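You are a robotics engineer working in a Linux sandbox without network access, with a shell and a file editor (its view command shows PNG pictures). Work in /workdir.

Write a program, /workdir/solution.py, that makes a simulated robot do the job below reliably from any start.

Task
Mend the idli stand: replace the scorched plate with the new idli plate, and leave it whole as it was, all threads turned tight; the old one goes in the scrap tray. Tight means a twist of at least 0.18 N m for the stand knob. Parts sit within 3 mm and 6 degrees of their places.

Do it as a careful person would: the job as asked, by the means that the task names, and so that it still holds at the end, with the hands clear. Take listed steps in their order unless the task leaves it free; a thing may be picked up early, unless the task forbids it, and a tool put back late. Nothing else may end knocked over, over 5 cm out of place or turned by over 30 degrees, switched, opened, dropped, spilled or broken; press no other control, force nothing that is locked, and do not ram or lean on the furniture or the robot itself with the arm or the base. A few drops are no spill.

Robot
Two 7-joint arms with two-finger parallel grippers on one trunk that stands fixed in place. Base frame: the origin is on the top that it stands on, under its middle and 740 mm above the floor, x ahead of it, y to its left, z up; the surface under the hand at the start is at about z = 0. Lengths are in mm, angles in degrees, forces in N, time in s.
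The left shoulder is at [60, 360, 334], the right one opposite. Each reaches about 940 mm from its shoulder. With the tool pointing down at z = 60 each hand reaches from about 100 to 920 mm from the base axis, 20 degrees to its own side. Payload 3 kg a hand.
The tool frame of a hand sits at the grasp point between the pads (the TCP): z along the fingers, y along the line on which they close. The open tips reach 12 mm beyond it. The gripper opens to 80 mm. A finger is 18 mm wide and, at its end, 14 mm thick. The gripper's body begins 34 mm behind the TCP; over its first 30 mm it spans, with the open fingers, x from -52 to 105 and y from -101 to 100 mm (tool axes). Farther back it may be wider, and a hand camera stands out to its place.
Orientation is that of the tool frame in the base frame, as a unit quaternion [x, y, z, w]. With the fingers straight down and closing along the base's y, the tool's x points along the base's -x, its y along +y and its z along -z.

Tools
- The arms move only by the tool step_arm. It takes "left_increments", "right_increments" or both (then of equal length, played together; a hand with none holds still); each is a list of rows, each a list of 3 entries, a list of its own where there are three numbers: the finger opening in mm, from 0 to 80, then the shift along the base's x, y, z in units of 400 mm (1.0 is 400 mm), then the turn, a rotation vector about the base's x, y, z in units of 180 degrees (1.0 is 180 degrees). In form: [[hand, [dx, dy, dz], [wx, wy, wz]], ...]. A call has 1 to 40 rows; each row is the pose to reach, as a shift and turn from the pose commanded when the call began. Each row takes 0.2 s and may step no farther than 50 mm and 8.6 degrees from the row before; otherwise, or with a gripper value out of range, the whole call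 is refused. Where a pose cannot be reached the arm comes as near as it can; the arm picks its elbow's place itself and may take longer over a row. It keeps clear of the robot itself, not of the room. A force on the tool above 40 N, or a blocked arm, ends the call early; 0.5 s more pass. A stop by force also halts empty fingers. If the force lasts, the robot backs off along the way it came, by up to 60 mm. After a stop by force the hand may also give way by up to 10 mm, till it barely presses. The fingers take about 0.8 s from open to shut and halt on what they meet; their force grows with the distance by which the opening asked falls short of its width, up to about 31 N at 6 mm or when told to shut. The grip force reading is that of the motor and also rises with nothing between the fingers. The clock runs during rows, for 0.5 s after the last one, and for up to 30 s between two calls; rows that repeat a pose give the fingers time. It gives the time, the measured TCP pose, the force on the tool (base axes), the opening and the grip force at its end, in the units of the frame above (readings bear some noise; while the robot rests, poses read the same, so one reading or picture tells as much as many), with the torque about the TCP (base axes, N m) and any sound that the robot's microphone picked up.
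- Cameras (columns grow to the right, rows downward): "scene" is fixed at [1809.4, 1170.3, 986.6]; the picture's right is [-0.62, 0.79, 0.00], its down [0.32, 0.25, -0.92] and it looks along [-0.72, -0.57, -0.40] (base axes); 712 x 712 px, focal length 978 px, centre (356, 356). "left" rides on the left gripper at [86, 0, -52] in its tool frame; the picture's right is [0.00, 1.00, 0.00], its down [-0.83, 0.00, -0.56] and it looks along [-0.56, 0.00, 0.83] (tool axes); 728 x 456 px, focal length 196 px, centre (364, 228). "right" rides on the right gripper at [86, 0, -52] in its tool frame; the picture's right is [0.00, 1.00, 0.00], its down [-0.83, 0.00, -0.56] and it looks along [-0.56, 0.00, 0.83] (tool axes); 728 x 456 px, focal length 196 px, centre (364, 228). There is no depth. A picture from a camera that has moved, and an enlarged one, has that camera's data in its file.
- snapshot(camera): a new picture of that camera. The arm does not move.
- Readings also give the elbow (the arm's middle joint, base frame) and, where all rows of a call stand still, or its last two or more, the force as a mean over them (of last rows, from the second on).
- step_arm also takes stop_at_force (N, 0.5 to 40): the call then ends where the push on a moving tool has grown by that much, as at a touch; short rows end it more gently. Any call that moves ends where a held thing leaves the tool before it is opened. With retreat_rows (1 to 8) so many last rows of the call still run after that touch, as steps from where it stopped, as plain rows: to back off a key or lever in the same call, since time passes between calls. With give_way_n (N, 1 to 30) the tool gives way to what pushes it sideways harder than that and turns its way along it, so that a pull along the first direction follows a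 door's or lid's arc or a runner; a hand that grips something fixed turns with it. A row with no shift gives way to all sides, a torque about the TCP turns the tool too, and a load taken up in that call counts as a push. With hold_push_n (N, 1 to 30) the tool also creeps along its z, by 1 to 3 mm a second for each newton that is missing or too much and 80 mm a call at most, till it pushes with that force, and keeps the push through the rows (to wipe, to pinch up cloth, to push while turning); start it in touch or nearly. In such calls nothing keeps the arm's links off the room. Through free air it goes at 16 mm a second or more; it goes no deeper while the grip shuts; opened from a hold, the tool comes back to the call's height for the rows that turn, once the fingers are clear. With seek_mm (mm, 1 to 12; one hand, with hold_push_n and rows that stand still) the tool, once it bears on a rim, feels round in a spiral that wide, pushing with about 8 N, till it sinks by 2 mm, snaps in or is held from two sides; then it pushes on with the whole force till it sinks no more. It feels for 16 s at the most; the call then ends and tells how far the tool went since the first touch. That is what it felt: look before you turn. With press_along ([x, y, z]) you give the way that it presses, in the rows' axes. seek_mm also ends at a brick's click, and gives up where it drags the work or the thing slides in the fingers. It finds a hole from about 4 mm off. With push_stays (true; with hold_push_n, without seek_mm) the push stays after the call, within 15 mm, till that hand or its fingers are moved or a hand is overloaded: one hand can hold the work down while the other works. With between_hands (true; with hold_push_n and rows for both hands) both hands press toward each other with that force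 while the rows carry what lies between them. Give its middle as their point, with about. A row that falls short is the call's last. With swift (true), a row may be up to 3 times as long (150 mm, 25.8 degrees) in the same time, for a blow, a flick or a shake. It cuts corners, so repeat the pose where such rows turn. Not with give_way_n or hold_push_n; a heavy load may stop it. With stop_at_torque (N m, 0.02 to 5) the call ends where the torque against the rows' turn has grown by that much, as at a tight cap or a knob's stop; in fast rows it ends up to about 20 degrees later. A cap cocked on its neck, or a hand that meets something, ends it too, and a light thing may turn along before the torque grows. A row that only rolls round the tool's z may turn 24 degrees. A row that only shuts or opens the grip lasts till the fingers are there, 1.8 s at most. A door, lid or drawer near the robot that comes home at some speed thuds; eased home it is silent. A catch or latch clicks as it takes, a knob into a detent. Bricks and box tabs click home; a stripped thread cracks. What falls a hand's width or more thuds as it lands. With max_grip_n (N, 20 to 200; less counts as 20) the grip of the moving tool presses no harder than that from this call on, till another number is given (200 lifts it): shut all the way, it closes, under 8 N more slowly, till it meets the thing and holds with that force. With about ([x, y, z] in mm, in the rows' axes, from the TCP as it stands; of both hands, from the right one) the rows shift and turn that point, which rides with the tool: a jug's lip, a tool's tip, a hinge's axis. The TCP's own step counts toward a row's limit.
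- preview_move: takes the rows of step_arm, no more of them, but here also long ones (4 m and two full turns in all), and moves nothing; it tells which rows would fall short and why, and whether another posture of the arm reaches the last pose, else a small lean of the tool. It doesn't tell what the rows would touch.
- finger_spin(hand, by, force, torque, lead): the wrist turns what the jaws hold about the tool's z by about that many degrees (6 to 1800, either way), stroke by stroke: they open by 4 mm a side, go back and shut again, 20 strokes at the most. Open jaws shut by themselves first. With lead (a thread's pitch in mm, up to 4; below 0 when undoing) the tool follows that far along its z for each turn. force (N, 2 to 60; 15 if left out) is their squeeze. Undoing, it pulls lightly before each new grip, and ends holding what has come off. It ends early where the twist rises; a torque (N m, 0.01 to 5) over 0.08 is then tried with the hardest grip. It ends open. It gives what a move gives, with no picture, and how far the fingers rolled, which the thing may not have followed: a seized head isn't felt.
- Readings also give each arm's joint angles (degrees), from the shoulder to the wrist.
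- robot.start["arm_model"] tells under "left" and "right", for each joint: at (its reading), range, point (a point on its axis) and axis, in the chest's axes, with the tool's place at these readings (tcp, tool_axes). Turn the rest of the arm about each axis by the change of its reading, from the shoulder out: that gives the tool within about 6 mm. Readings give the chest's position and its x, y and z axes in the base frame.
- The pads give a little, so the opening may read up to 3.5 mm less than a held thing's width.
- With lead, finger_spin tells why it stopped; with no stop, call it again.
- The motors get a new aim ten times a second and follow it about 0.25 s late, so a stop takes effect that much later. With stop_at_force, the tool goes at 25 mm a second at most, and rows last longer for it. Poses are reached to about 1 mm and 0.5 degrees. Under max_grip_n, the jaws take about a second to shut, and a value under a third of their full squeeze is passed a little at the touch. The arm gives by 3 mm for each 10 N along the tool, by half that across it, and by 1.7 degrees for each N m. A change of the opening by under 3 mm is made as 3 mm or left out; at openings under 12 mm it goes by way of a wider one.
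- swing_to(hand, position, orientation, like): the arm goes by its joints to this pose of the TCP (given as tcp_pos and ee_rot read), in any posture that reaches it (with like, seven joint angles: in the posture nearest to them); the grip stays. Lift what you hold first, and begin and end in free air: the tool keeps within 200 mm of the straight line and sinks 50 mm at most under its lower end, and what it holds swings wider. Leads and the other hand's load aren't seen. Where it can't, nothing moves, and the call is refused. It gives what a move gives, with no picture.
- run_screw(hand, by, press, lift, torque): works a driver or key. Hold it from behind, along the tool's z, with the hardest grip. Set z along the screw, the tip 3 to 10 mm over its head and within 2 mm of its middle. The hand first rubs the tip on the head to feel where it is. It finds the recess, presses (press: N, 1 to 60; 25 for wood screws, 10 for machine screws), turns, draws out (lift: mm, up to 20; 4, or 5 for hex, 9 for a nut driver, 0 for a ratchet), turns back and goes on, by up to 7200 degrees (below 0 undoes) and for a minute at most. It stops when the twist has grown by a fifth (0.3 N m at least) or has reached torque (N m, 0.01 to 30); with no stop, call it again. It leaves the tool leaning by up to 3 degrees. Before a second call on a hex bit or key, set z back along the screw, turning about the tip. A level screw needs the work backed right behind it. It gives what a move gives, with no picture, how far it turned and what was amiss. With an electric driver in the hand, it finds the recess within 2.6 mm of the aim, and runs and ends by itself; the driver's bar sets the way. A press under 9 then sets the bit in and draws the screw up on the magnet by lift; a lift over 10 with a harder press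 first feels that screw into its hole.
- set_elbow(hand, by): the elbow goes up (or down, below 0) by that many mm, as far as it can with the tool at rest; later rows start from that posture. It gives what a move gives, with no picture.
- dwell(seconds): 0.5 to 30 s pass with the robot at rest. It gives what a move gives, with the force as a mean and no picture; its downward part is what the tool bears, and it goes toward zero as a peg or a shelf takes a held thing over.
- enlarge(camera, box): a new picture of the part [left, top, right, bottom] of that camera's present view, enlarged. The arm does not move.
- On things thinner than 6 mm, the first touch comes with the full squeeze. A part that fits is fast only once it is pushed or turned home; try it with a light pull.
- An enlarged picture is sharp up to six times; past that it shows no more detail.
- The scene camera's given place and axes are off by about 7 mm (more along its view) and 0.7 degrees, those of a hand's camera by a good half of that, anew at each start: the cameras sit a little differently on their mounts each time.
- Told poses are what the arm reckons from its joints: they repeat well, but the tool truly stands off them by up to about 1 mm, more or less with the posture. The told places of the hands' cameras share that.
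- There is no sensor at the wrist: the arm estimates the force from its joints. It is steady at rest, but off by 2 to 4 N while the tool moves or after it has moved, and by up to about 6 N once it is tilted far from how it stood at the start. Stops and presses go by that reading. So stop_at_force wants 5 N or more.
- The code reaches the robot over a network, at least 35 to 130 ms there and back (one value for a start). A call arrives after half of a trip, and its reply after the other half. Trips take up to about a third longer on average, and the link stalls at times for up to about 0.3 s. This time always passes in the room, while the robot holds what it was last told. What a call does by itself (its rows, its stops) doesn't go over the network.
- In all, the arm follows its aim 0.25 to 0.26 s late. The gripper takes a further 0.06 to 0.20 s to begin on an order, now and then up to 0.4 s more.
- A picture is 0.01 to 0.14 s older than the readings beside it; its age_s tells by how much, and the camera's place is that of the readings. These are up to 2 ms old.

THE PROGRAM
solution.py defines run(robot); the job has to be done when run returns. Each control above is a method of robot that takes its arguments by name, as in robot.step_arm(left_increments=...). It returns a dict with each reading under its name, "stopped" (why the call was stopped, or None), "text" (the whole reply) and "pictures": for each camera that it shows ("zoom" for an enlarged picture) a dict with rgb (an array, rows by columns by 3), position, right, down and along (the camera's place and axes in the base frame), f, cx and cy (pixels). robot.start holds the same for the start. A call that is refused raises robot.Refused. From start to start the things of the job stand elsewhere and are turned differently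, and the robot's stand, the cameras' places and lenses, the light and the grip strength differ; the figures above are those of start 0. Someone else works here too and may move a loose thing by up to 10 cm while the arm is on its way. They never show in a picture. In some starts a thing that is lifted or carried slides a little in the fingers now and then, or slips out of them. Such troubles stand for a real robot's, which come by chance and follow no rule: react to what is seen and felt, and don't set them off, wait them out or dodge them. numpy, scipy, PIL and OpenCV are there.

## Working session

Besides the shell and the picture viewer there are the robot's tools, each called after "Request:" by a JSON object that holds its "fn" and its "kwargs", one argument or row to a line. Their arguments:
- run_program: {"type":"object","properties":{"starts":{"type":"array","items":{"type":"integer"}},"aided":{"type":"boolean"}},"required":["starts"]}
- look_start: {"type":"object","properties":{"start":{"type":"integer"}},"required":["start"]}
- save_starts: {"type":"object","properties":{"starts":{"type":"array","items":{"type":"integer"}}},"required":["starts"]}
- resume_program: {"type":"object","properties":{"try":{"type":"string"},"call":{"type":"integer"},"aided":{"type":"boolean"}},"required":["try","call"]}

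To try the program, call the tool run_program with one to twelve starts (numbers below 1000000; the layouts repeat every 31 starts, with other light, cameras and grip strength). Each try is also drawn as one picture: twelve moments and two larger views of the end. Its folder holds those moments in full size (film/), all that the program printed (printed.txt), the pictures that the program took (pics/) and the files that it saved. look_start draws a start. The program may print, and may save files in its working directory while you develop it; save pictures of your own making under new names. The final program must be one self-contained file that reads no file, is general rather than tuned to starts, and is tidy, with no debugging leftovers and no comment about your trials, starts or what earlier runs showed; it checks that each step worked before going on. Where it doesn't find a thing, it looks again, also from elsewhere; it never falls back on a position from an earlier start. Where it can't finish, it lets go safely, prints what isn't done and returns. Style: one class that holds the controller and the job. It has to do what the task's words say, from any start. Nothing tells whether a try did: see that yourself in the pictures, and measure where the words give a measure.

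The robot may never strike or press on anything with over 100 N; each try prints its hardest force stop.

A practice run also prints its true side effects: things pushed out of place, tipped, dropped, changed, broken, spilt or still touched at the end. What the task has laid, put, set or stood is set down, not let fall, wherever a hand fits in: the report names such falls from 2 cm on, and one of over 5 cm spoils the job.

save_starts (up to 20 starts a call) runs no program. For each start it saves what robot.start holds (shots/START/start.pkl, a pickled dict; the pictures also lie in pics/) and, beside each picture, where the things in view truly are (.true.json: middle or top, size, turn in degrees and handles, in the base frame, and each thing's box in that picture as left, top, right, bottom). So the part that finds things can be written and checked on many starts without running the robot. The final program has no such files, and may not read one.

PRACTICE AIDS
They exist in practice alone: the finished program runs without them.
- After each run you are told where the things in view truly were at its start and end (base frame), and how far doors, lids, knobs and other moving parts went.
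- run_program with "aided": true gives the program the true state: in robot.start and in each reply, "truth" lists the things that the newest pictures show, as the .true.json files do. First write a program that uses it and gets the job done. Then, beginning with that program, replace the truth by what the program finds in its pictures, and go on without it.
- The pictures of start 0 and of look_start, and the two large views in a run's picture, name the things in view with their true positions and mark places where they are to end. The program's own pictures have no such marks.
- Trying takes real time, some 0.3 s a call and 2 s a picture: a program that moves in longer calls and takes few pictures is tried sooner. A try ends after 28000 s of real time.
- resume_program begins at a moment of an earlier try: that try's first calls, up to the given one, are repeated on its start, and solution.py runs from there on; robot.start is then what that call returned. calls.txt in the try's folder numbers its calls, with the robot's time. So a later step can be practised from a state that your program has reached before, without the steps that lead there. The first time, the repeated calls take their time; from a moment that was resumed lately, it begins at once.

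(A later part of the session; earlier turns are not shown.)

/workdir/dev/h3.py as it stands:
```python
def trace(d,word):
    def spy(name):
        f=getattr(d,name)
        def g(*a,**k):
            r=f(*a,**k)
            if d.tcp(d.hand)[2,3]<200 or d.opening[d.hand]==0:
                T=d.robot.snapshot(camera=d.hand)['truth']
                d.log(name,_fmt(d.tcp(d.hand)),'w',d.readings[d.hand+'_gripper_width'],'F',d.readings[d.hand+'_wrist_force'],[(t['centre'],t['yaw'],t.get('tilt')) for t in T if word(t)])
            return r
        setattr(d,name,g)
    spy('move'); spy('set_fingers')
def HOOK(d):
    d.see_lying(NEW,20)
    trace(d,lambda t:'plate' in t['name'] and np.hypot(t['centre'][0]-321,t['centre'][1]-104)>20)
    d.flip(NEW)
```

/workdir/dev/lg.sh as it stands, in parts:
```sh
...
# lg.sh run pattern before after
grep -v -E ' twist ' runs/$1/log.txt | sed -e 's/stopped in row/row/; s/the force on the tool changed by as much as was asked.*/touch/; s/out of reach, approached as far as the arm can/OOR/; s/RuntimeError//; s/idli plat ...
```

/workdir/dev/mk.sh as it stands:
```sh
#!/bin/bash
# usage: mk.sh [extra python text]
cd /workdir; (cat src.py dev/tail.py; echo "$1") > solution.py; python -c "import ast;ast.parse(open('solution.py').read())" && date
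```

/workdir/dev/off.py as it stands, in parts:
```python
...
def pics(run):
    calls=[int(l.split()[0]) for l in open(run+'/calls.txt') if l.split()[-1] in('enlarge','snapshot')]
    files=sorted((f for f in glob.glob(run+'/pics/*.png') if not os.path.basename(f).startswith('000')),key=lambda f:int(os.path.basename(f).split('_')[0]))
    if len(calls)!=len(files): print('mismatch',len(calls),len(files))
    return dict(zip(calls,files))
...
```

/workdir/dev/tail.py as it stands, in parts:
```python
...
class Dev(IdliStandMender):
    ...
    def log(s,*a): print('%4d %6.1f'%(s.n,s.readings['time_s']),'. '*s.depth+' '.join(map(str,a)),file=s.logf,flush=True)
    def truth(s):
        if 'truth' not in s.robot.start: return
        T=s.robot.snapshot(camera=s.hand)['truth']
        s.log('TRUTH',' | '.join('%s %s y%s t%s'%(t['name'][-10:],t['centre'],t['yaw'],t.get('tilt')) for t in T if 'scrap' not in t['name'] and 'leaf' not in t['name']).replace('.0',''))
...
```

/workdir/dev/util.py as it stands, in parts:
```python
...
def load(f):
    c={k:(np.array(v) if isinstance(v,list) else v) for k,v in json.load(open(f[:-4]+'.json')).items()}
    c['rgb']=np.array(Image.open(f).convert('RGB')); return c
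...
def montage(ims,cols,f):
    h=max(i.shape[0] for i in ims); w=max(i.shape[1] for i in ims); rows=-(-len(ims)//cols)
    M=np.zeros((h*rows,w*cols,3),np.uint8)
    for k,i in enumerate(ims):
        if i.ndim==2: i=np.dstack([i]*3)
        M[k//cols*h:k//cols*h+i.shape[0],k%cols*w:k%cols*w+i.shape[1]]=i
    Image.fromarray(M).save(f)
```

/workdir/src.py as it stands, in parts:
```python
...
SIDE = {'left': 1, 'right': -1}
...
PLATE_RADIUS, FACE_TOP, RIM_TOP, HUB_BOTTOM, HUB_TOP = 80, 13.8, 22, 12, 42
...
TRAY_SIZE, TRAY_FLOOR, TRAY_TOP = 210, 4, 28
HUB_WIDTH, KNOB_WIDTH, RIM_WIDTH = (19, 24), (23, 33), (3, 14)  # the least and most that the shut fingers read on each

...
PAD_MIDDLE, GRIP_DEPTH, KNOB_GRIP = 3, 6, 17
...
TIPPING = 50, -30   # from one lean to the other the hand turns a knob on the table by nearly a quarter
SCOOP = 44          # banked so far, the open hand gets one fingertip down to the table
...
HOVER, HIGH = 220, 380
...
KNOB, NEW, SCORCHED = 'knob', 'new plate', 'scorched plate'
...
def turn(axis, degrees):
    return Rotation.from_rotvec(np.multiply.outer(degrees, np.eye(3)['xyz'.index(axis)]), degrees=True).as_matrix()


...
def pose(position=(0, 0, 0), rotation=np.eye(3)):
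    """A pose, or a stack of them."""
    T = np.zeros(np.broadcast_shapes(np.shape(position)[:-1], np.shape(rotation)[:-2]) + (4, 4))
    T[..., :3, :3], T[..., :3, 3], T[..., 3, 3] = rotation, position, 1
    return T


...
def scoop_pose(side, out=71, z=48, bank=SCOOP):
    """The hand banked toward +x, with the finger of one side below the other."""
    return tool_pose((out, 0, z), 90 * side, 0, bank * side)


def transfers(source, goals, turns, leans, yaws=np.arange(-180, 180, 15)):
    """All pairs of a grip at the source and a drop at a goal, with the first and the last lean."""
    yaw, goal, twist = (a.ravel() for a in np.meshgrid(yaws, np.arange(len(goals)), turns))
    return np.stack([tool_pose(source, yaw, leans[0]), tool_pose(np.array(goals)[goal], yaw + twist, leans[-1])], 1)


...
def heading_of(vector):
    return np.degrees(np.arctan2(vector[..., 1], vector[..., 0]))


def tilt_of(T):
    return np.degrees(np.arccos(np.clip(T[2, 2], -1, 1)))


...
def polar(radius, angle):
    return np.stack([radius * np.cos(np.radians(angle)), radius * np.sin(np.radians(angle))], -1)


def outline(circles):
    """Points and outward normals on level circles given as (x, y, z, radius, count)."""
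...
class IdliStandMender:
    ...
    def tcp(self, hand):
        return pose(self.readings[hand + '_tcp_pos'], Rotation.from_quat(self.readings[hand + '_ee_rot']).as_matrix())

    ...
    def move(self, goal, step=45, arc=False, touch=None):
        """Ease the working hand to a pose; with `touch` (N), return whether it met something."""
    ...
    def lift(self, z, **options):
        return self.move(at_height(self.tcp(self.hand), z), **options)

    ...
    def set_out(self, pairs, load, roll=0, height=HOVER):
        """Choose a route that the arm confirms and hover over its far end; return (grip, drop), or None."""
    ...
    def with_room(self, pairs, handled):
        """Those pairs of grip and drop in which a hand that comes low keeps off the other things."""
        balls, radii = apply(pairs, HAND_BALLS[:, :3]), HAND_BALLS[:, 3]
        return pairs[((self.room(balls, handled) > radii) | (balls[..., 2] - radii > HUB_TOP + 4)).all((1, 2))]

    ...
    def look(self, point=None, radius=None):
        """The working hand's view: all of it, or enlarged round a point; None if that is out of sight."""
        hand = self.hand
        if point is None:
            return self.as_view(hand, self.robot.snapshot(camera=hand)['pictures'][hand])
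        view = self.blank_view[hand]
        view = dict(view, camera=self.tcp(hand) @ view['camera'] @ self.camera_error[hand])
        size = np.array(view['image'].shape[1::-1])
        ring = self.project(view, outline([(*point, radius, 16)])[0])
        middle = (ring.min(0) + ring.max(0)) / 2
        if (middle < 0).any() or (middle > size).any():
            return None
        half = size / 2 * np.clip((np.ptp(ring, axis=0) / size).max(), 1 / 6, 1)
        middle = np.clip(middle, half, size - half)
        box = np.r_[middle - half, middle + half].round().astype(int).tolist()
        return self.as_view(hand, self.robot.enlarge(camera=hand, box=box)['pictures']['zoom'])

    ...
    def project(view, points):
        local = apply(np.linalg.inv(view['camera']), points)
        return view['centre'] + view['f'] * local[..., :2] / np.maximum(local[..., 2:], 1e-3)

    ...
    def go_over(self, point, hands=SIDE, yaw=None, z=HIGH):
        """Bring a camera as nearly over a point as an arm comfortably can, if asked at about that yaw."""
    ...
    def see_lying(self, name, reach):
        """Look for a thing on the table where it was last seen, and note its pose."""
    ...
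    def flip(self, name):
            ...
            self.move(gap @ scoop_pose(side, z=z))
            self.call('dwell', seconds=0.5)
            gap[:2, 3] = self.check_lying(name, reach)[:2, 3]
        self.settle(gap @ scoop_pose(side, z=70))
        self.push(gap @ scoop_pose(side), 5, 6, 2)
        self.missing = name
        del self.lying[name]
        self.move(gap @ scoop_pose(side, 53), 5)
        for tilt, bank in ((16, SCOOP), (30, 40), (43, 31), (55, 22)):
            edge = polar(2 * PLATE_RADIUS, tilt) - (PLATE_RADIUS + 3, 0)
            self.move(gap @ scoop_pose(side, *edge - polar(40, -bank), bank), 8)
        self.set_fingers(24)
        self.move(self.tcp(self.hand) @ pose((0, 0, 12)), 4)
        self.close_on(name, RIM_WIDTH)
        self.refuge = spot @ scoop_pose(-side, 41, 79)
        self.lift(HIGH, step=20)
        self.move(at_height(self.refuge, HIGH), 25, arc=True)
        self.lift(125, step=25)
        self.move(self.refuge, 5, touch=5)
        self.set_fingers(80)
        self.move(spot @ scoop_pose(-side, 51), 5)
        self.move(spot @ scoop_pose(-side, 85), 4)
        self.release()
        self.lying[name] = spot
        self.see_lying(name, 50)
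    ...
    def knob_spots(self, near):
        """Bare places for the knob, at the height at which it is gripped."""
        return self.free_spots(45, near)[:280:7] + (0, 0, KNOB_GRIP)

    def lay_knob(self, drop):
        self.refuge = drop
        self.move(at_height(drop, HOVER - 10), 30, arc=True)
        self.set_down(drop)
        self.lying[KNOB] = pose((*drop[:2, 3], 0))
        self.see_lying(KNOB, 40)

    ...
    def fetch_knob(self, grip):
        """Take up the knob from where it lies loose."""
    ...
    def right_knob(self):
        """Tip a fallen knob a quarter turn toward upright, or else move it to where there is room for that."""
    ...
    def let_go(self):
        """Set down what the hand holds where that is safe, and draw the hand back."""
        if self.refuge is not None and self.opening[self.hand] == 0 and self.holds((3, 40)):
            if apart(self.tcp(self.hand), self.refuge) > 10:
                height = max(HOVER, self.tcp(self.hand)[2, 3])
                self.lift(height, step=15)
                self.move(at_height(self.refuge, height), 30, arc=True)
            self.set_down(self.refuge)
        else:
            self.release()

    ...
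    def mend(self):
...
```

```bash
cd /workdir && cut -c1-250 runs/027_start13/log.txt | head -50
```

```text
  82  118.7 see_lying l new plate 20 -> <345.6 268.5 41.1 y179.5 t178.8> q0.66
  82  118.7 > flip new plate
  86  125.7 . set_out l -> (<370.5 335.0 48.0 y-20.5 t136.0>,<491.5 429.5 48.0 y60.0 t136.0>) [  8   3  -7 108 -20 108  62]
  91  132.8 . see_lying l new plate 110 -> <346.0 268.8 42.2 y179.2 t179.1> q0.64
  94  136.7 . see_lying l new plate 20 -> <344.9 268.7 42.2 y179.3 t179.6> q0.53
  97  140.6 . move <369.6 334.8 69.2 y-20.6 t136.0> w 80.1 F [1.1, 0.9, 2.8] [([345.0, 268.0, 21.0], 29.0, 180)]
 100  142.7 . move <371.0 335.4 70.5 y-20.6 t136.1> w 80.1 F [1.0, 0.6, 0.8] [([345.0, 268.0, 21.0], 29.0, 180)]
 103  144.8 . move <369.7 336.0 70.5 y-20.7 t135.7> w 80.1 F [0.7, -0.1, 1.8] [([345.0, 268.0, 21.0], 29.0, 180)]
 105  147.2 . move <369.4 334.6 47.1 y-20.6 t136.0> w 80.1 F [1.7, 0.7, 2.8] [([345.0, 268.0, 21.0], 29.0, 180)]
 107  149.1 . move <363.3 318.2 47.8 y-20.1 t136.0> w 80.1 F [1.8, -0.5, 1.2] [([345.0, 268.0, 21.0], 29.0, 180)]
 109  151.0 . move <359.6 308.3 72.4 y-20.9 t136.2> w 80.1 F [0.9, 0.3, 0.8] [([343.0, 261.0, 23.0], 28.0, 164)]
 111  153.3 . move <354.9 292.2 105.8 y-20.1 t139.9> w 80.1 F [1.3, -0.2, 1.3] [([340.0, 252.0, 23.0], 28.0, 178)]
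 113  155.5 . move <344.9 268.7 130.0 y-20.7 t149.0> w 80.1 F [1.3, 1.1, -0.3] [([342.0, 256.0, 21.0], 28.0, 180)]
 115  157.6 . move <334.6 241.6 145.1 y-20.4 t158.0> w 80.1 F [1.8, 1.1, 1.3] [([342.0, 256.0, 21.0], 28.0, 180)]
 117  159.1 . set_fingers <334.6 241.5 145.1 y-20.4 t158.0> w 24.2 F [1.8, 1.1, 1.3] [([342.0, 256.0, 21.0], 28.0, 180)]
 119  160.9 . move <332.3 237.7 134.8 y-20.4 t158.0> w 24.2 F [2.1, 0.8, 2.0] [([342.0, 256.0, 21.0], 28.0, 180)]
 121  162.0 . set_fingers <332.3 237.7 134.8 y-20.4 t158.0> w 0.0 F [2.1, 0.9, 2.1] [([342.0, 256.0, 21.0], 28.0, 180)]
 121  162.0 . ! flip RuntimeError('the fingers missed the new plate') at ['flip', 'close_on'] <332.3 237.7 134.8 y-20.4 t158.0> 0.0
 121  162.0 Traceback (most recent call last):
  File "solution.py", line 1542, in run
    try: HOOK(d) if HOOK else d.mend()
         ~~~~^^^
  File "solution.py", line 1559, in HOOK
    d.flip(NEW)
    ~~~~~~^^^^^
  File "solution.py", line 1508, in g
    try: r=f(s,*a,**k)
           ~^^^^^^^^^^
  File "solution.py", line 1100, in flip
    self.close_on(name, RIM_WIDTH)
    ~~~~~~~~~~~~~^^^^^^^^^^^^^^^^^
  File "solution.py", line 1508, in g
    try: r=f(s,*a,**k)
           ~^^^^^^^^^^
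  File "solution.py", line 921, in close_on
    raise RuntimeError('the fingers missed the %s' % name)
RuntimeError: the fingers missed the new plate

 121  162.0 time_s: 162.0 | left_tcp_pos: [332.3, 237.7, 134.8] | left_ee_rot: [0.174, 0.966, -0.188, -0.035] | left_wrist_force: [2.1, 0.9, 2.1] | left_mean force: [2.05, 0.8, 1.98] | left_moment: [-0.08, 0.2, 0.02] | left_gripper_width: 0.0 | left_
```

```bash
cd /workdir && python -c "
import sys; sys.path.insert(0,'dev')
from off import *
P=pics('runs/027_start13')
montage([load(P[c])['rgb'] for c in (105,107,109,111)],2,'/tmp/a.png')
"; ls runs/027_start13/film
```

```text
mismatch 33 17
00_119s.png
01_126s.png
02_126s.png
03_133s.png
04_133s.png
05_141s.png
06_141s.png
07_149s.png
08_149s.png
09_158s.png
10_158s.png
11_162s.pngTraceback (most recent call last):
  File "<string>", line 5, in <module>
    montage([load(P[c])['rgb'] for c in (105,107,109,111)],2,'/tmp/a.png')
                  ~^^^
KeyError: 105
```

View /tmp/a.png

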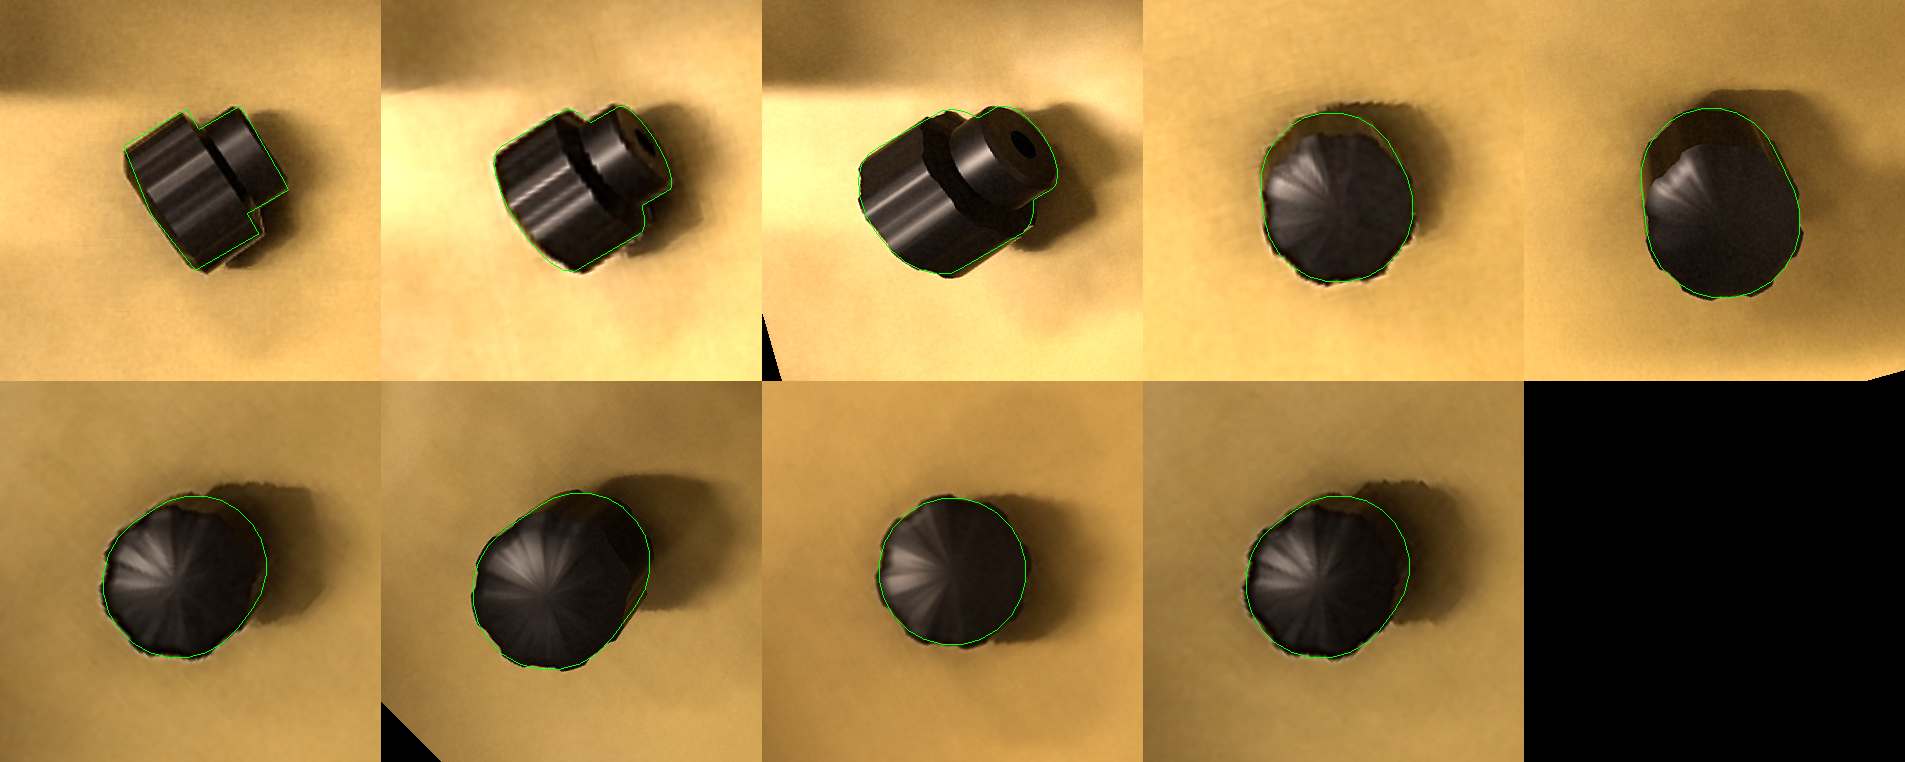

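```bash
cd /workdir && sed -i "s/    if len(calls)!=len(files): print('mismatch',len(calls),len(files))/    calls=calls[len(calls)-len(files):]/" dev/off.py && python -c "
import sys; sys.path.insert(0,'dev')
from off import *
P=pics('runs/027_start13'); print(list(P))
montage([load(P[c])['rgb'] for c in (105,107,109,111)],2,'/tmp/a.png')
"
```

```text
[81, 82, 87, 91, 94, 97, 100, 103, 105, 107, 109, 111, 113, 115, 117, 119, 121]
```

View /tmp/a.png

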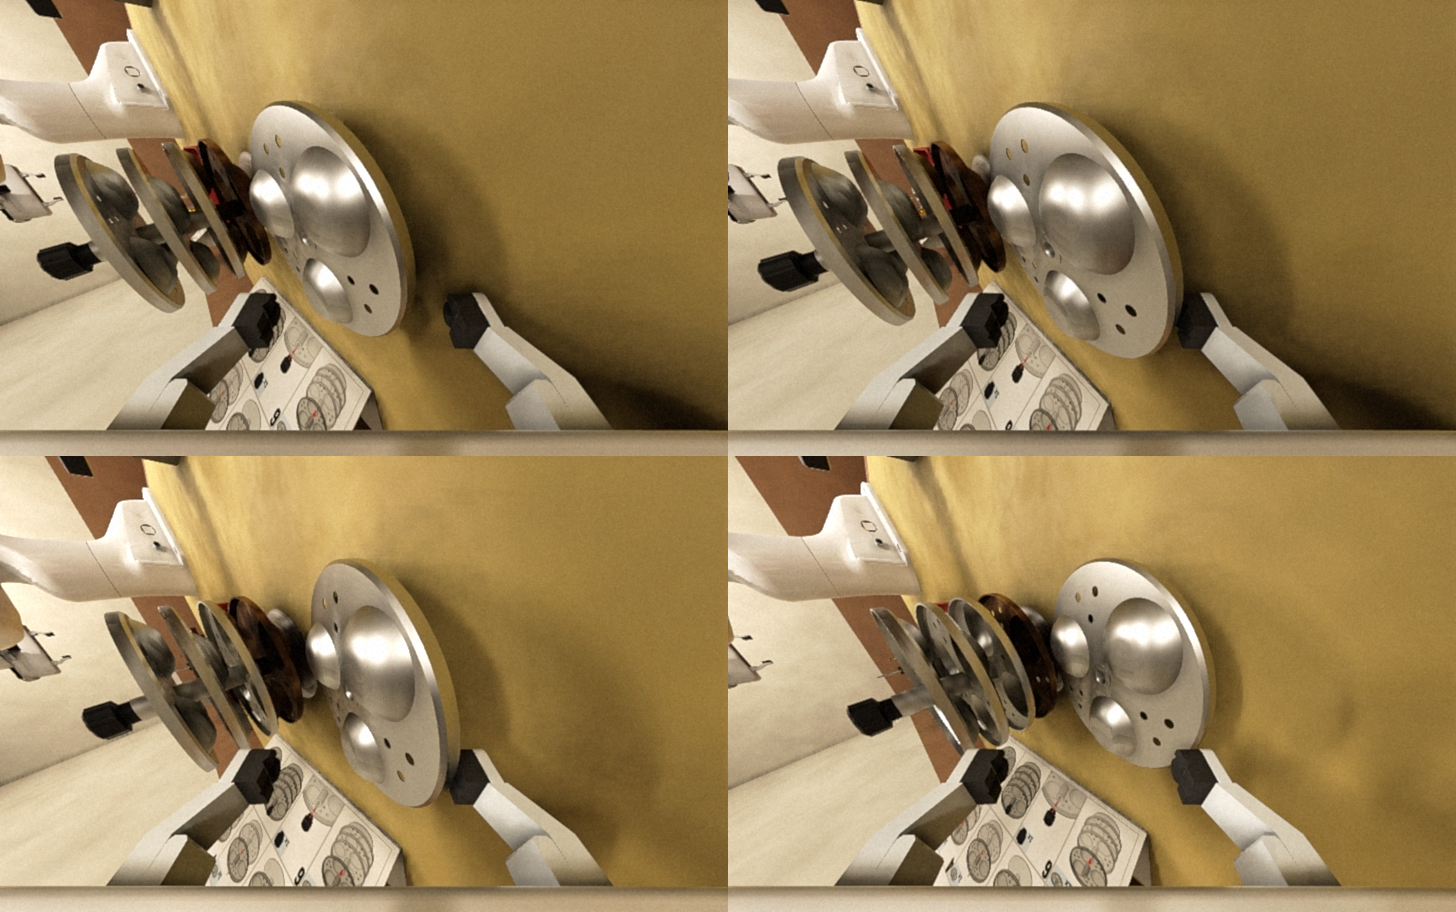

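View /workdir/runs/027_start13/film/07_149s.png

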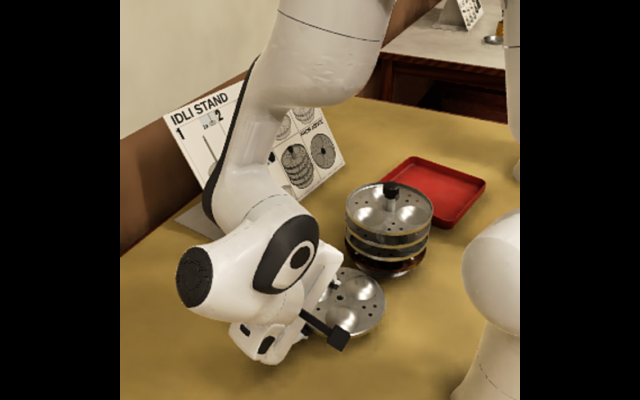

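```bash
cd /workdir && python - <<'E'
s=open('src.py').read()
a='''        for tilt, bank in ((16, SCOOP), (30, 40), (43, 31), (55, 22)):
            edge = polar(2 * PLATE_RADIUS, tilt) - (PLATE_RADIUS + 3, 0)
            self.move(gap @ scoop_pose(side, *edge - polar(40, -bank), bank), 8)
'''
b='''        for tilt, bank, deeper in ((16, 59, 2), (28, 68, 6), (42, 60, 9), (55, 40, 12), (57, 22, 12)):
            edge = polar(2 * PLATE_RADIUS, tilt) - (PLATE_RADIUS + 3, 0)
            self.move(gap @ scoop_pose(side, *edge - polar(40, -bank), bank) @ pose((0, 0, deeper)), 8)
'''
assert a in s; s=s.replace(a,b).replace("self.move(self.tcp(self.hand) @ pose((0, 0, 12)), 4)","self.move(self.tcp(self.hand) @ pose((0, 0, 6)), 4)")
open('src.py','w').write(s)
E
dev/mk.sh "$(cat dev/h3.py)
RESUME='/workdir/runs/025_start13/state_081.pkl'"
```

```text
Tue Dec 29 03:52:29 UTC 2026
```

Request:
{"fn": "resume_program", "kwargs": {
  "try": "025_start13",
  "call": 81,
  "aided": true
}}

```text
start 13: the program ran to its end; ended at 164 s after 42 calls; force stops 0; side effects: is plate0 is still touched; picture: runs/028_start13/film.png
truly, at the start (base frame, mm): idli stand foot middle [321.0, 104.0, 82.0], turned -65.0 degrees; idli plate middle [345.0, 268.0, 21.0], turned 29.0 degrees; idli plate middle [321.0, 103.0, 69.0], turned 18.0 degrees; idli plate middle [322.0, 104.0, 99.0], turned -31.0 degrees; idli plate middle [321.0, 103.0, 129.0], turned 29.0 degrees; stand knob middle [321.0, 104.0, 163.0], turned -64.0 degrees; scorched plate middle [322.0, 103.0, 39.0], turned -32.0 degrees; scrap top [301.0, -154.0, 4.0], turned -102.0 degrees; idli stand leaflet middle [659.0, 3.0, 133.0], turned -98.0 degrees; scrap tray middle [301.0, -154.0,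 14.0], turned -102.0 degrees
truly, at the end (base frame, mm): idli stand foot middle [321.0, 104.0, 82.0], turned -65.0 degrees; idli plate middle [325.0, 218.0, 73.0], turned 0.0 degrees; idli plate middle [321.0, 103.0, 69.0], turned 18.0 degrees; idli plate middle [322.0, 103.0, 99.0], turned -31.0 degrees; idli plate middle [321.0, 103.0, 129.0], turned 29.0 degrees; stand knob middle [321.0, 104.0, 163.0], turned -64.0 degrees; scorched plate middle [322.0, 103.0, 39.0], turned -32.0 degrees; scrap top [301.0, -154.0, 4.0], turned -102.0 degrees; idli stand leaflet middle [659.0, 3.0, 133.0], turned -98.0 degrees; scrap tray middle [301.0, -154.0, 14.0], turned -102.0 degrees
FAILED
```

```bash
cd /workdir && cut -c1-200 runs/028_start13/log.txt | sed -n '9,40p' | grep -v -E '^ +(File|~|try|d\.|self\.|raise)'
```

```text
 105  146.9 . move <370.3 335.6 47.5 y-20.5 t135.5> w 80.1 F [1.8, -0.1, 2.2] [([345.0, 268.0, 21.0], 29.0, 180)]
 107  148.9 . move <363.3 318.2 48.6 y-20.4 t136.3> w 80.1 F [1.6, 0.9, 0.5] [([345.0, 268.0, 21.0], 29.0, 180)]
 109  150.8 . move <361.4 314.8 77.3 y-20.5 t120.8> w 80.1 F [1.0, 0.0, 1.3] [([343.0, 261.0, 23.0], 28.0, 165)]
 111  153.1 . move <359.0 303.8 109.7 y-20.6 t112.3> w 80.1 F [1.4, 0.5, 0.6] [([339.0, 250.0, 37.0], 25.0, 153)]
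 113  155.4 . move <347.6 276.9 137.6 y-20.3 t119.9> w 80.1 F [1.7, 0.6, 0.4] [([333.0, 236.0, 52.0], 21.0, 139)]
 115  157.7 . move <334.8 240.9 147.3 y-20.4 t139.8> w 80.1 F [1.4, 0.7, 1.7] [([330.0, 229.0, 64.0], 13.0, 126)]
 117  159.2 . move <331.7 233.4 138.7 y-20.6 t158.0> w 80.1 F [0.9, 0.6, 1.5] [([330.0, 228.0, 65.0], 12.0, 124)]
 119  160.7 . set_fingers <331.5 233.3 138.6 y-20.5 t158.0> w 24.2 F [1.3, 0.3, 2.3] [([327.0, 222.0, 71.0], 5.0, 116)]
 121  162.1 . move <330.9 231.8 133.3 y-20.6 t158.0> w 24.2 F [1.4, 0.6, 1.3] [([327.0, 222.0, 71.0], 6.0, 116)]
 123  163.3 . set_fingers <330.8 231.9 133.0 y-20.6 t158.0> w 1.8 F [1.3, 1.4, 1.5] [([325.0, 218.0, 73.0], 0.0, 112)]
 123  163.3 . ! flip RuntimeError('the fingers missed the new plate') at ['flip', 'close_on'] <330.8 231.9 133.0 y-20.6 t158.0> 1.8
 123  163.3 Traceback (most recent call last):
RuntimeError: the fingers missed the new plate

 123  163.3 time_s: 163.3 | left_tcp_pos: [330.8, 231.9, 133.0] | left_ee_rot: [0.176, 0.966, -0.187, -0.036] | left_wrist_force: [1.3, 1.4, 1.5] | left_mean force: [1.45, 1.04, 1.46] | left_moment: [
```

```bash
cd /workdir && sed -i 's/(19, 24), (23, 33), (3, 14)/(19, 24), (23, 33), (0.7, 14)/; s/self.holds((3, 40))/self.holds((0.7, 40))/; s/RIM_WIDTH/EDGE_WIDTH/g' src.py && dev/mk.sh "$(cat dev/h3.py)
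RESUME='/workdir/runs/025_start13/state_081.pkl'"
```

```text
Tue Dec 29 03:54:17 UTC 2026
```

Request:
{"fn": "resume_program", "kwargs": {
  "try": "025_start13",
  "call": 81,
  "aided": true
}}

```text
start 13: the program ran to its end; ended at 194 s after 63 calls; force stops 0; side effects: none; picture: runs/029_start13/film.png
truly, at the start (base frame, mm): idli stand foot middle [321.0, 104.0, 82.0], turned -65.0 degrees; idli plate middle [345.0, 268.0, 21.0], turned 29.0 degrees; idli plate middle [321.0, 103.0, 69.0], turned 18.0 degrees; idli plate middle [322.0, 104.0, 99.0], turned -31.0 degrees; idli plate middle [321.0, 103.0, 129.0], turned 29.0 degrees; stand knob middle [321.0, 104.0, 163.0], turned -64.0 degrees; scorched plate middle [322.0, 103.0, 39.0], turned -32.0 degrees; scrap top [301.0, -154.0, 4.0], turned -102.0 degrees; idli stand leaflet middle [659.0, 3.0, 133.0], turned -98.0 degrees; scrap tray middle [301.0, -154.0, 14.0], turned -102.0 degrees
truly, at the end (base frame, mm): idli stand foot middle [319.0, 99.0, 82.0], turned -65.0 degrees; idli plate middle [449.0, 455.0, 21.0], turned 17.0 degrees; idli plate middle [319.0, 98.0, 69.0], turned 18.0 degrees; idli plate middle [319.0, 98.0, 99.0], turned -30.0 degrees; idli plate middle [319.0, 98.0, 129.0], turned 30.0 degrees; stand knob middle [319.0, 99.0, 163.0], turned -63.0 degrees; scorched plate middle [319.0, 98.0, 39.0], turned -32.0 degrees; scrap top [301.0, -154.0, 4.0], turned -102.0 degrees
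```

```bash
cd /workdir && cut -c1-200 runs/029_start13/log.txt | sed -n '16,45p' | grep -v -E '^ +(File|~|try|d\.|self\.|raise)'
```

```text
 119  160.7 . set_fingers <332.1 233.0 138.6 y-20.5 t158.0> w 24.2 F [2.4, 0.9, 1.5] [([327.0, 222.0, 71.0], 5.0, 116)]
 121  162.0 . move <330.9 231.1 133.5 y-20.4 t158.4> w 24.2 F [1.6, 0.2, 1.4] [([327.0, 222.0, 71.0], 5.0, 116)]
 123  163.1 . set_fingers <330.9 231.3 133.2 y-20.4 t158.5> w 1.8 F [1.5, 1.1, 1.5] [([325.0, 218.0, 73.0], 0.0, 111)]
 123  163.1 . close_on l new plate (0.70,14) -> None <330.9 231.3 133.2 y-20.4 t158.5> 1.8 38.1
 125  167.8 . move <330.8 231.6 379.6 y-20.4 t158.4> w 1.8 F [1.1, -0.3, -1.3] [([325.0, 218.0, 320.0], 0.0, 112)]
 127  172.6 . move <465.8 444.2 379.9 y59.3 t136.0> w 1.8 F [0.5, -0.7, -1.8] [([424.0, 468.0, 342.0], 24.0, 46)]
 129  176.7 . move <465.5 443.9 125.2 y59.8 t136.0> w 1.8 F [1.0, 1.2, -0.8] [([424.0, 467.0, 87.0], 25.0, 46)]
 130  176.7 . STOP step_arm left [466.7, 444.8, 101.0] F [1.8, 0.0, -0.5] M [0.03, 0.18, 0.07] w 1.8 stopped in row 10 (left hand): the force on the tool changed by as much as was asked; the commanded
 131  179.4 . move <466.7 444.8 101.0 y59.7 t136.0> w 1.8 F [1.8, 0.0, -0.5] [([425.0, 468.0, 63.0], 25.0, 46)]
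 133  181.1 . set_fingers <465.6 444.8 100.1 y59.7 t135.8> w 80.1 F [2.0, 0.7, -1.8] [([436.0, 461.0, 48.0], 19.0, 30)]
 135  185.2 . move <473.8 439.4 49.1 y59.9 t136.2> w 80.1 F [1.0, 1.1, -0.2] [([443.0, 460.0, 27.0], 16.0, 10)]
 137  188.8 . move <503.5 422.0 47.5 y60.4 t136.1> w 80.1 F [1.5, 1.5, -1.5] [([449.0, 455.0, 21.0], 17.0, 0)]
 139  189.7 . set_fingers <503.5 422.1 47.5 y60.4 t136.1> w 80.1 F [1.6, 1.4, -1.6] [([449.0, 455.0, 21.0], 17.0, 0)]
 143  193.2 . see_lying l new plate 50 -> <448.7 455.5 0.1 y47.0 t0.8> q0.64
 144  193.2 TRUTH stand foot [319, 99, 82] y-65 t0 | idli plate [449, 455, 21] y17 t0 | idli plate [319, 98, 69] y18 t0 | idli plate [319, 98, 99] y-30 t0 | idli plate [319, 98, 129] y30 t0 | stand kn
```

```bash
cd /workdir && python - <<'E'
s=open('src.py').read()
a='''        self.lift(HIGH, step=20)
'''
b='''        self.move(pose(gap[:3, :3] @ (45, 0, 10)) @ self.tcp(self.hand), 12)
        self.lift(HIGH, step=20)
'''
assert a in s; s=s.replace(a,b)
open('src.py','w').write(s)
E
cat > dev/h4.py <<'E'
def tip(d,yaws):
    knob=d.lying[KNOB]
    pairs=np.concatenate([transfers(knob[:3,3]+(0,0,KNOB_GRIP),d.knob_spots(knob),np.arange(-90,91,45),TIPPING[::way],yaws+90-90*way) for way in (1,-1)])
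    route=d.set_out(d.with_room(pairs,KNOB),20); d.fetch_knob(route[0]); d.lay_knob(route[1]); d.truth()
def HOOK(d):
    d.see_lying(KNOB,30)
    for _ in range(3):
        if tilt_of(d.lying[KNOB])>45: d.right_knob()
    tip(d,np.arange(0,360,30))
    tip(d,heading_of(d.lying[KNOB][:,2])+np.array([180]))
    d.go_over(d.lying[KNOB][:2,3]); d.see_lying(KNOB,30)
    d.mend()
E
ls runs/024_start30 | tr '\n' ' '; dev/mk.sh "$(cat dev/h4.py)
RESUME='/workdir/runs/024_start30/state_572.pkl'"
```

```text
calls.txt film film.png log.txt pics printed.txt solution.py start.pkl state_000.pkl state_071.pkl state_186.pkl state_218.pkl state_252.pkl state_289.pkl state_323.pkl state_354.pkl state_397.pkl state_439.pkl state_477.pkl state_519.pkl state_546.pkl state_572.pkl state_590.pkl state_603.pkl state_626.pkl state_639.pkl state_662.pkl state_675.pkl state_873.pkl state_895.pkl state_903.pkl state_911.pkl state_919.pkl state_927.pkl state_935.pkl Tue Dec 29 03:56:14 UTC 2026
```

Request:
{"fn": "resume_program", "kwargs": {
  "try": "024_start30",
  "call": 572,
  "aided": true
}}

```text
start 30: the program ran to its end; ended at 972 s after 75 calls; force stops 0; side effects: none; picture: runs/030_start30/film.png
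truly, at the start (base frame, mm): idli stand foot middle [64.0, 171.0, 82.0], turned -139.0 degrees; idli plate middle [220.0, 276.0, 21.0], turned -87.0 degrees; idli plate middle [64.0, 170.0, 69.0], turned -79.0 degrees; idli plate middle [64.0, 170.0, 99.0], turned -139.0 degrees; idli plate middle [64.0, 170.0, 129.0], turned -79.0 degrees; stand knob middle [64.0, 171.0, 163.0], turned -139.0 degrees; scorched plate middle [64.0, 171.0, 39.0], turned -139.0 degrees; scrap top [259.0, -240.0, 4.0], turned -80.0 degrees; idli stand leaflet middle [599.0, 10.0, 133.0], turned -96.0 degrees
truly, at the end (base frame, mm): idli stand foot middle [64.0, 171.0, 82.0], turned -131.0 degrees; idli plate middle [64.0, 171.0, 39.0], turned -131.0 degrees; idli plate middle [64.0, 171.0, 69.0], turned -71.0 degrees; idli plate middle [64.0, 170.0, 99.0], turned -131.0 degrees; idli plate middle [64.0, 170.0, 129.0], turned -71.0 degrees; stand knob middle [185.0, 45.0, 13.0], turned -149.0 degrees; scorched plate middle [261.0, -241.0, 25.0], turned -70.0 degrees; scrap top [259.0, -240.0, 4.0], turned -80.0 degrees; scrap tray middle [259.0, -240.0, 14.0], turned -80.0 degrees; idli stand leaflet middle [599.0, 10.0, 133.0], turned -96.0 degrees
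FAILED
```

```bash
cd /workdir && grep -v ' twist ' runs/030_start30/log.txt | sed -e 's/TRUTH.*stand knob/TRUTH knob/; s/| ched.*//; s/stopped in row/row/; s/the force on the tool changed by as much as was asked.*/touch/' | cut -c1-200 | grep -v -E '^ +(File|~|try|d\.|self\.|raise)' | head -70
```

```text
 573  851.9 see_lying r knob 30 -> <138.6 44.8 0.0 y150.0 t90.0> k0.63 b0.00
 573  851.9 > right_knob
 573  851.9 . set_out r -> None [ 82   3   0 105  -5 105  -8]
 577  857.4 . set_out r -> (<138.6 44.8 17.0 y-30.0 t138.0>,<290.0 45.0 17.0 y60.0 t138.0>) [ 47  20  15 108  -3  94   4]
 581  862.8 . see_lying r knob 110 -> <138.8 45.0 0.0 y150.0 t90.0> k0.64 b0.00
 584  865.7 . see_lying r knob 20 -> <138.4 45.0 0.0 y150.0 t90.0> k0.68 b0.00
 593  877.1 . close_on r knob (23,33) -> None <138.8 45.1 17.2 y-29.8 t137.6> 29.3 42.3
 597  887.6 . STOP step_arm right [290.2, 44.9, 17.2] F [-1.0, -1.0, 1.1] M [0.06, -0.21, -0.04] w 29.3 row 9 (right hand): touch
 602  895.1 . see_lying r knob 40 -> <290.0 46.6 0.0 y-120.0 t90.0> k0.73 b0.00
 603  895.1 TRUTH knob [292, 50, 14] y-28 t90 
 603  895.1 > right_knob
 612  916.6 . set_out l -> (<290.0 46.6 17.0 y-120.0 t130.0>,<185.0 45.0 17.0 y150.0 t150.0>) [  62  -11   -1  147   16   71 -158]
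 616  922.8 . see_lying l knob 110 -> <289.0 46.6 0.0 y-120.0 t90.0> k0.71 b0.00
 619  925.7 . see_lying l knob 20 -> <289.4 46.6 0.0 y-120.0 t90.0> k0.74 b0.00
 628  937.0 . close_on l knob (23,33) -> None <289.2 46.9 17.6 y-120.2 t130.3> 29.3 41.9
 632  948.2 . STOP step_arm left [185.0, 45.1, 20.4] F [-2.1, -2.7, 1.4] M [0.37, -0.24, -0.14] w 28.8 row 9 (left hand): touch
 633  950.6 . STOP step_arm left [185.2, 45.0, 20.3] F [-1.2, -2.4, 1.7] M [0.18, -0.09, -0.26] w 28.8 row 2 (left hand): touch
 638  956.6 . see_lying l knob 40 -> <185.2 45.4 0.0 y-0.0 t0.0> k0.63 b-0.25
 639  956.6 TRUTH knob [185, 45, 13] y-149 t0 
 645  966.9 set_out l -> (<185.2 45.4 17.0 y180.0 t150.0>,<290.0 80.0 17.0 y-135.0 t130.0>) [ 51  -8  19 150 -44  71 -38]
 647  972.2 KNOB),20); d.fetch_knob(route[0]); d.lay_knob(route[1]); d.truth()
    grip[:2, 3] = self.check_lying(KNOB, reach)[:2, 3]
    before, found = self.lying[name], self.see_lying(name, reach)
RuntimeError: the knob is not where it was

 647  972.2 time_s: 972.2 | left_tcp_pos: [185.2, 45.1, 219.4] | left_ee_rot: [0.965, 0.004, -0.261, 0.0] | left_wrist_force: [-1.1, -1.4, 1.1] | left_mean force: [-0.98, -1.43, 1.21] | left_moment: [
```

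```bash
cd /workdir && python - <<'E'
s=open('src.py').read()
a='''        ring = self.project(view, outline([(*point, radius, 16)])[0])
        middle = (ring.min(0) + ring.max(0)) / 2
        if (middle < 0).any() or (middle > size).any():
            return None
        half = size / 2 * np.clip((np.ptp(ring, axis=0) / size).max(), 1 / 6, 1)
        middle = np.clip(middle, half, size - half)
'''
b='''        if (abs(self.project(view, point) - size / 2) > size / 2).any():
            return None
        ring = np.clip(self.project(view, outline([(*point, radius, 16)])[0]), 0, size)
        half = size / 2 * np.clip((np.ptp(ring, axis=0) / size).max(), 1 / 6, 1)
        middle = np.clip((ring.min(0) + ring.max(0)) / 2, half, size - half)
'''
assert a in s; s=s.replace(a,b)
open('src.py','w').write(s)
E
cat > dev/sh.sh <<'E'
#!/bin/bash
# sh.sh run from to
grep -v ' twist ' /workdir/runs/$1/log.txt | sed -e 's/TRUTH.*stand knob/TRUTH knob/; s/| ched.*//; s/stopped in row/row/; s/the force on the tool changed by as much as was asked.*/touch/; s/RuntimeError//' | cut -c1-${4:-200} | grep -v -E '^ +(File|~|try|d\.|self\.|raise)' | awk -v a=${2:-0} -v b=${3:-99999} '$1+0>=a && $1+0<=b'
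E
chmod +x dev/sh.sh; dev/mk.sh "$(cat dev/h4.py)
RESUME='/workdir/runs/024_start30/state_572.pkl'"
```

```text
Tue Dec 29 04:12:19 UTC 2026
```

Request:
{"fn": "resume_program", "kwargs": {
  "try": "024_start30",
  "call": 572,
  "aided": true
}}

```text
start 30: the program ran to its end; ended at 1002 s after 98 calls; force stops 0; side effects: none; picture: runs/031_start30/film.png
truly, at the start (base frame, mm): idli stand foot middle [64.0, 171.0, 82.0], turned -139.0 degrees; idli plate middle [220.0, 276.0, 21.0], turned -87.0 degrees; idli plate middle [64.0, 170.0, 69.0], turned -79.0 degrees; idli plate middle [64.0, 170.0, 99.0], turned -139.0 degrees; idli plate middle [64.0, 170.0, 129.0], turned -79.0 degrees; stand knob middle [64.0, 171.0, 163.0], turned -139.0 degrees; scorched plate middle [64.0, 171.0, 39.0], turned -139.0 degrees; scrap top [259.0, -240.0, 4.0], turned -80.0 degrees; idli stand leaflet middle [599.0, 10.0, 133.0], turned -96.0 degrees
truly, at the end (base frame, mm): idli stand foot middle [64.0, 171.0, 82.0], turned -131.0 degrees; idli plate middle [64.0, 171.0, 39.0], turned -131.0 degrees; idli plate middle [64.0, 171.0, 69.0], turned -71.0 degrees; idli plate middle [64.0, 170.0, 99.0], turned -131.0 degrees; idli plate middle [64.0, 170.0, 129.0], turned -71.0 degrees; stand knob middle [359.0, -23.0, 14.0], turned 1.0 degrees; scorched plate middle [261.0, -241.0, 25.0], turned -70.0 degrees; scrap top [259.0, -240.0, 4.0], turned -80.0 degrees; idli stand leaflet middle [599.0, 10.0, 133.0], turned -96.0 degrees; scrap tray middle [259.0, -240.0, 14.0], turned -80.0 degrees
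FAILED
```

```bash
cd /workdir && dev/sh.sh 031_start30 640 | grep -v -E 'STOP|see_stand' | head -70
```

```text
 645  964.6 set_out l -> (<360.0 118.0 17.0 y-90.0 t130.0>,<360.0 -25.0 17.0 y-90.0 t150.0>) [ 73  -5 -20 149  54  20 -87]
 648  969.5 see_lying l knob 110 -> <360.6 117.2 0.0 y-0.0 t0.0> k0.72 b-0.02
 651  972.3 see_lying l knob 20 -> <360.2 117.2 0.0 y-0.0 t0.0> k0.70 b0.03
 660  983.6 close_on l knob (23,33) -> None <360.8 117.0 16.5 y-90.0 t130.0> 29.0 42.2
 669 1001.2 see_lying l knob 40 -> <358.2 -17.6 0.0 y90.0 t90.0> k0.66 b0.03
 670 1001.2 TRUTH knob [359, -23, 14] y1 t90 
 670 1001.2 set_out l -> None [ 69  -5 -17 148  54  20 -86]
 670 1001.2 Traceback (most recent call last):
 670 1001.2 time_s: 1001.2 | left_tcp_pos: [360.8, -25.3, 219.8] | left_ee_rot: [0.682, 0.684, -0.183, 0.183] | left_wrist_force: [1.6, -0.3, -0.3] | left_mean force: [1.59, -0.26, -0.31] | left_momen
```

```bash
cd /workdir && cat > dev/h4.py <<'E'
def HOOK(d):
    real=d.find_knob
    def fake(*a):
        T=real(*a)
        return None if T is None else T@pose(rotation=turn('x',180))
    d.find_knob=fake
    d.see_lying(KNOB,30)
    for _ in range(3):
        if tilt_of(d.lying[KNOB])>45: d.right_knob()
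    d.find_knob=real
    for yaw,z in ((0,380),(90,220),(-90,300)):
        d.go_over(d.lying[KNOB][:2,3]+polar(40,yaw),SIDE,yaw,z); d.see_lying(KNOB,30)
    d.mend()
E
dev/mk.sh "$(cat dev/h4.py)
RESUME='/workdir/runs/024_start30/state_572.pkl'"
```

```text
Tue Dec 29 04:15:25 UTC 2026
```

Request:
{"fn": "resume_program", "kwargs": {
  "try": "024_start30",
  "call": 572,
  "aided": true
}}

```text
start 30: the program ran to its end; ended at 1300 s after 307 calls; force stops 0; side effects: none; picture: runs/032_start30/film.png
truly, at the start (base frame, mm): idli stand foot middle [64.0, 171.0, 82.0], turned -139.0 degrees; idli plate middle [220.0, 276.0, 21.0], turned -87.0 degrees; idli plate middle [64.0, 170.0, 69.0], turned -79.0 degrees; idli plate middle [64.0, 170.0, 99.0], turned -139.0 degrees; idli plate middle [64.0, 170.0, 129.0], turned -79.0 degrees; stand knob middle [64.0, 171.0, 163.0], turned -139.0 degrees; scorched plate middle [64.0, 171.0, 39.0], turned -139.0 degrees; scrap top [259.0, -240.0, 4.0], turned -80.0 degrees; idli stand leaflet middle [599.0, 10.0, 133.0], turned -96.0 degrees
truly, at the end (base frame, mm): idli stand foot middle [64.0, 173.0, 82.0], turned -139.0 degrees; idli plate middle [64.0, 173.0, 39.0], turned -140.0 degrees; idli plate middle [64.0, 172.0, 69.0], turned -80.0 degrees; idli plate middle [64.0, 172.0, 99.0], turned -140.0 degrees; idli plate middle [64.0, 172.0, 129.0], turned -80.0 degrees; stand knob middle [64.0, 173.0, 163.0], turned -49.0 degrees; scorched plate middle [261.0, -241.0, 25.0], turned -70.0 degrees; scrap top [259.0, -240.0, 4.0], turned -80.0 degrees
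Done: the stand is mended, its knob tightened with about 0.34 N m.
```

```bash
cd /workdir && dev/sh.sh 032_start30 570 | grep -v -E 'STOP|see_stand' | head -70
```

```text
 573  851.9 see_lying r knob 30 -> <138.6 45.2 0.0 y-30.0 t90.0> k0.63 b0.00
 573  851.9 > right_knob
 577  858.3 . set_out r -> (<138.6 45.2 17.0 y-30.0 t130.0>,<360.0 220.0 17.0 y15.0 t150.0>) [ 80  20 -16 116 -37  30  81]
 581  863.6 . see_lying r knob 110 -> <138.4 44.8 0.0 y-30.0 t90.0> k0.64 b0.00
 584  866.4 . see_lying r knob 20 -> <138.4 44.8 0.0 y-30.0 t90.0> k0.66 b0.00
 593  877.8 . close_on r knob (23,33) -> None <138.8 44.5 16.9 y-29.7 t130.2> 29.3 41.8
 602  896.0 . see_lying r knob 40 -> <358.0 218.4 0.0 y-0.0 t0.0> k0.75 b0.64
 603  896.0 TRUTH knob [362, 220, 13] y-41 t180 
 608  903.3 see_lying r knob 30 -> <363.0 220.0 0.0 y-180.0 t180.0> k0.61 b0.94
 609  903.3 REFUSED swing_to it found no way there; nothing moved
 613  909.8 see_lying r knob 30 -> <362.2 217.4 0.0 y-180.0 t180.0> k0.69 b0.68
 622  930.1 see_lying l knob 30 -> <361.2 219.4 0.0 y-180.0 t180.0> k0.69 b0.82
 622  930.1 > right_knob
 628  940.2 . set_out l -> (<361.2 219.4 17.0 y-90.0 t130.0>,<360.0 45.0 17.0 y-90.0 t150.0>) [ 53 -14  -7 157  54  24 -93]
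 632  945.3 . see_lying l knob 110 -> <361.2 220.8 0.0 y-180.0 t180.0> k0.71 b0.76
 635  948.2 . see_lying l knob 20 -> <361.2 221.2 0.0 y-180.0 t180.0> k0.66 b0.58
 644  959.5 . close_on l knob (23,33) -> None <361.5 221.0 16.6 y-90.1 t130.0> 29.0 42.3
 653  977.2 . see_lying l knob 40 -> <369.0 39.4 0.0 y-90.0 t90.0> k0.74 b0.58
 654  977.2 TRUTH knob [370, 43, 14] y0 t90 
 654  977.2 > right_knob
 660  984.4 . set_out l -> (<369.0 39.4 17.0 y-90.0 t130.0>,<360.0 -60.0 17.0 y-90.0 t150.0>) [ 60  -1  -5 144  55  20 -84]
 664  989.4 . see_lying l knob 110 -> <369.2 38.8 0.0 y-90.0 t90.0> k0.75 b0.58
 667  992.2 . see_lying l knob 20 -> <369.2 38.4 0.0 y-90.0 t90.0> k0.80 b0.58
 676 1003.3 . close_on l knob (23,33) -> None <368.7 38.7 17.6 y-89.9 t130.2> 29.0 42.2
 686 1021.7 . see_lying l knob 40 -> <359.6 -58.0 0.0 y-0.0 t0.0> k0.72 b0.01
 687 1021.7 TRUTH knob [361, -58, 13] y6 t0 
 687 1021.7 > put_knob_on
 696 1043.0 . set_out r -> (<359.6 -58.0 17.0 y75.0 t180.0>,<64.4 170.5 167.0 y75.0 t180.0>) [ 58   6  32 130  -5  45  18]
 700 1048.3 . see_lying r knob 110 -> <361.0 -58.4 0.0 y-0.0 t0.0> k0.65 b0.01
 703 1051.2 . see_lying r knob 20 -> <360.6 -58.4 0.0 y-0.0 t0.0> k0.75 b0.01
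 712 1062.7 . close_on r knob (23,33) -> None <360.5 -58.1 17.6 y74.7 t179.9> 29.0 42.1
 718 1074.3 . see_knob_height r -> 178.75
 726 1083.5 . thread r <64.7 170.1 166.9 y75.0 t180.0> 14 25 -> None <64.1 171.0 173.5 y74.7 t180.0> 28.8 42.0
 727 1083.5 . see_knob_height r -> 156.75
 732 1087.3 TRUTH knob [64, 171, 169] y5 t0 
 732 1087.3 > tighten
 738 1095.7 . set_out r -> (<64.7 170.1 167.0 y165.0 t180.0>,<64.7 170.1 167.0 y165.0 t180.0>) [ 82   6   7 130  -1  45 -75]
 855 1257.3 . see_knob_height r -> 148.00
 864 1265.2 TRUTH knob [64, 173, 163] y-49 t0 
 864 1265.2 > inspect
 876 1290.7 . see_lying l scorched plate 110 -> <260.9 -241.5 4.7 y80.5 t0.1> q0.86
 877 1290.7 TRUTH knob [64, 173, 163] y-49 t0 
```

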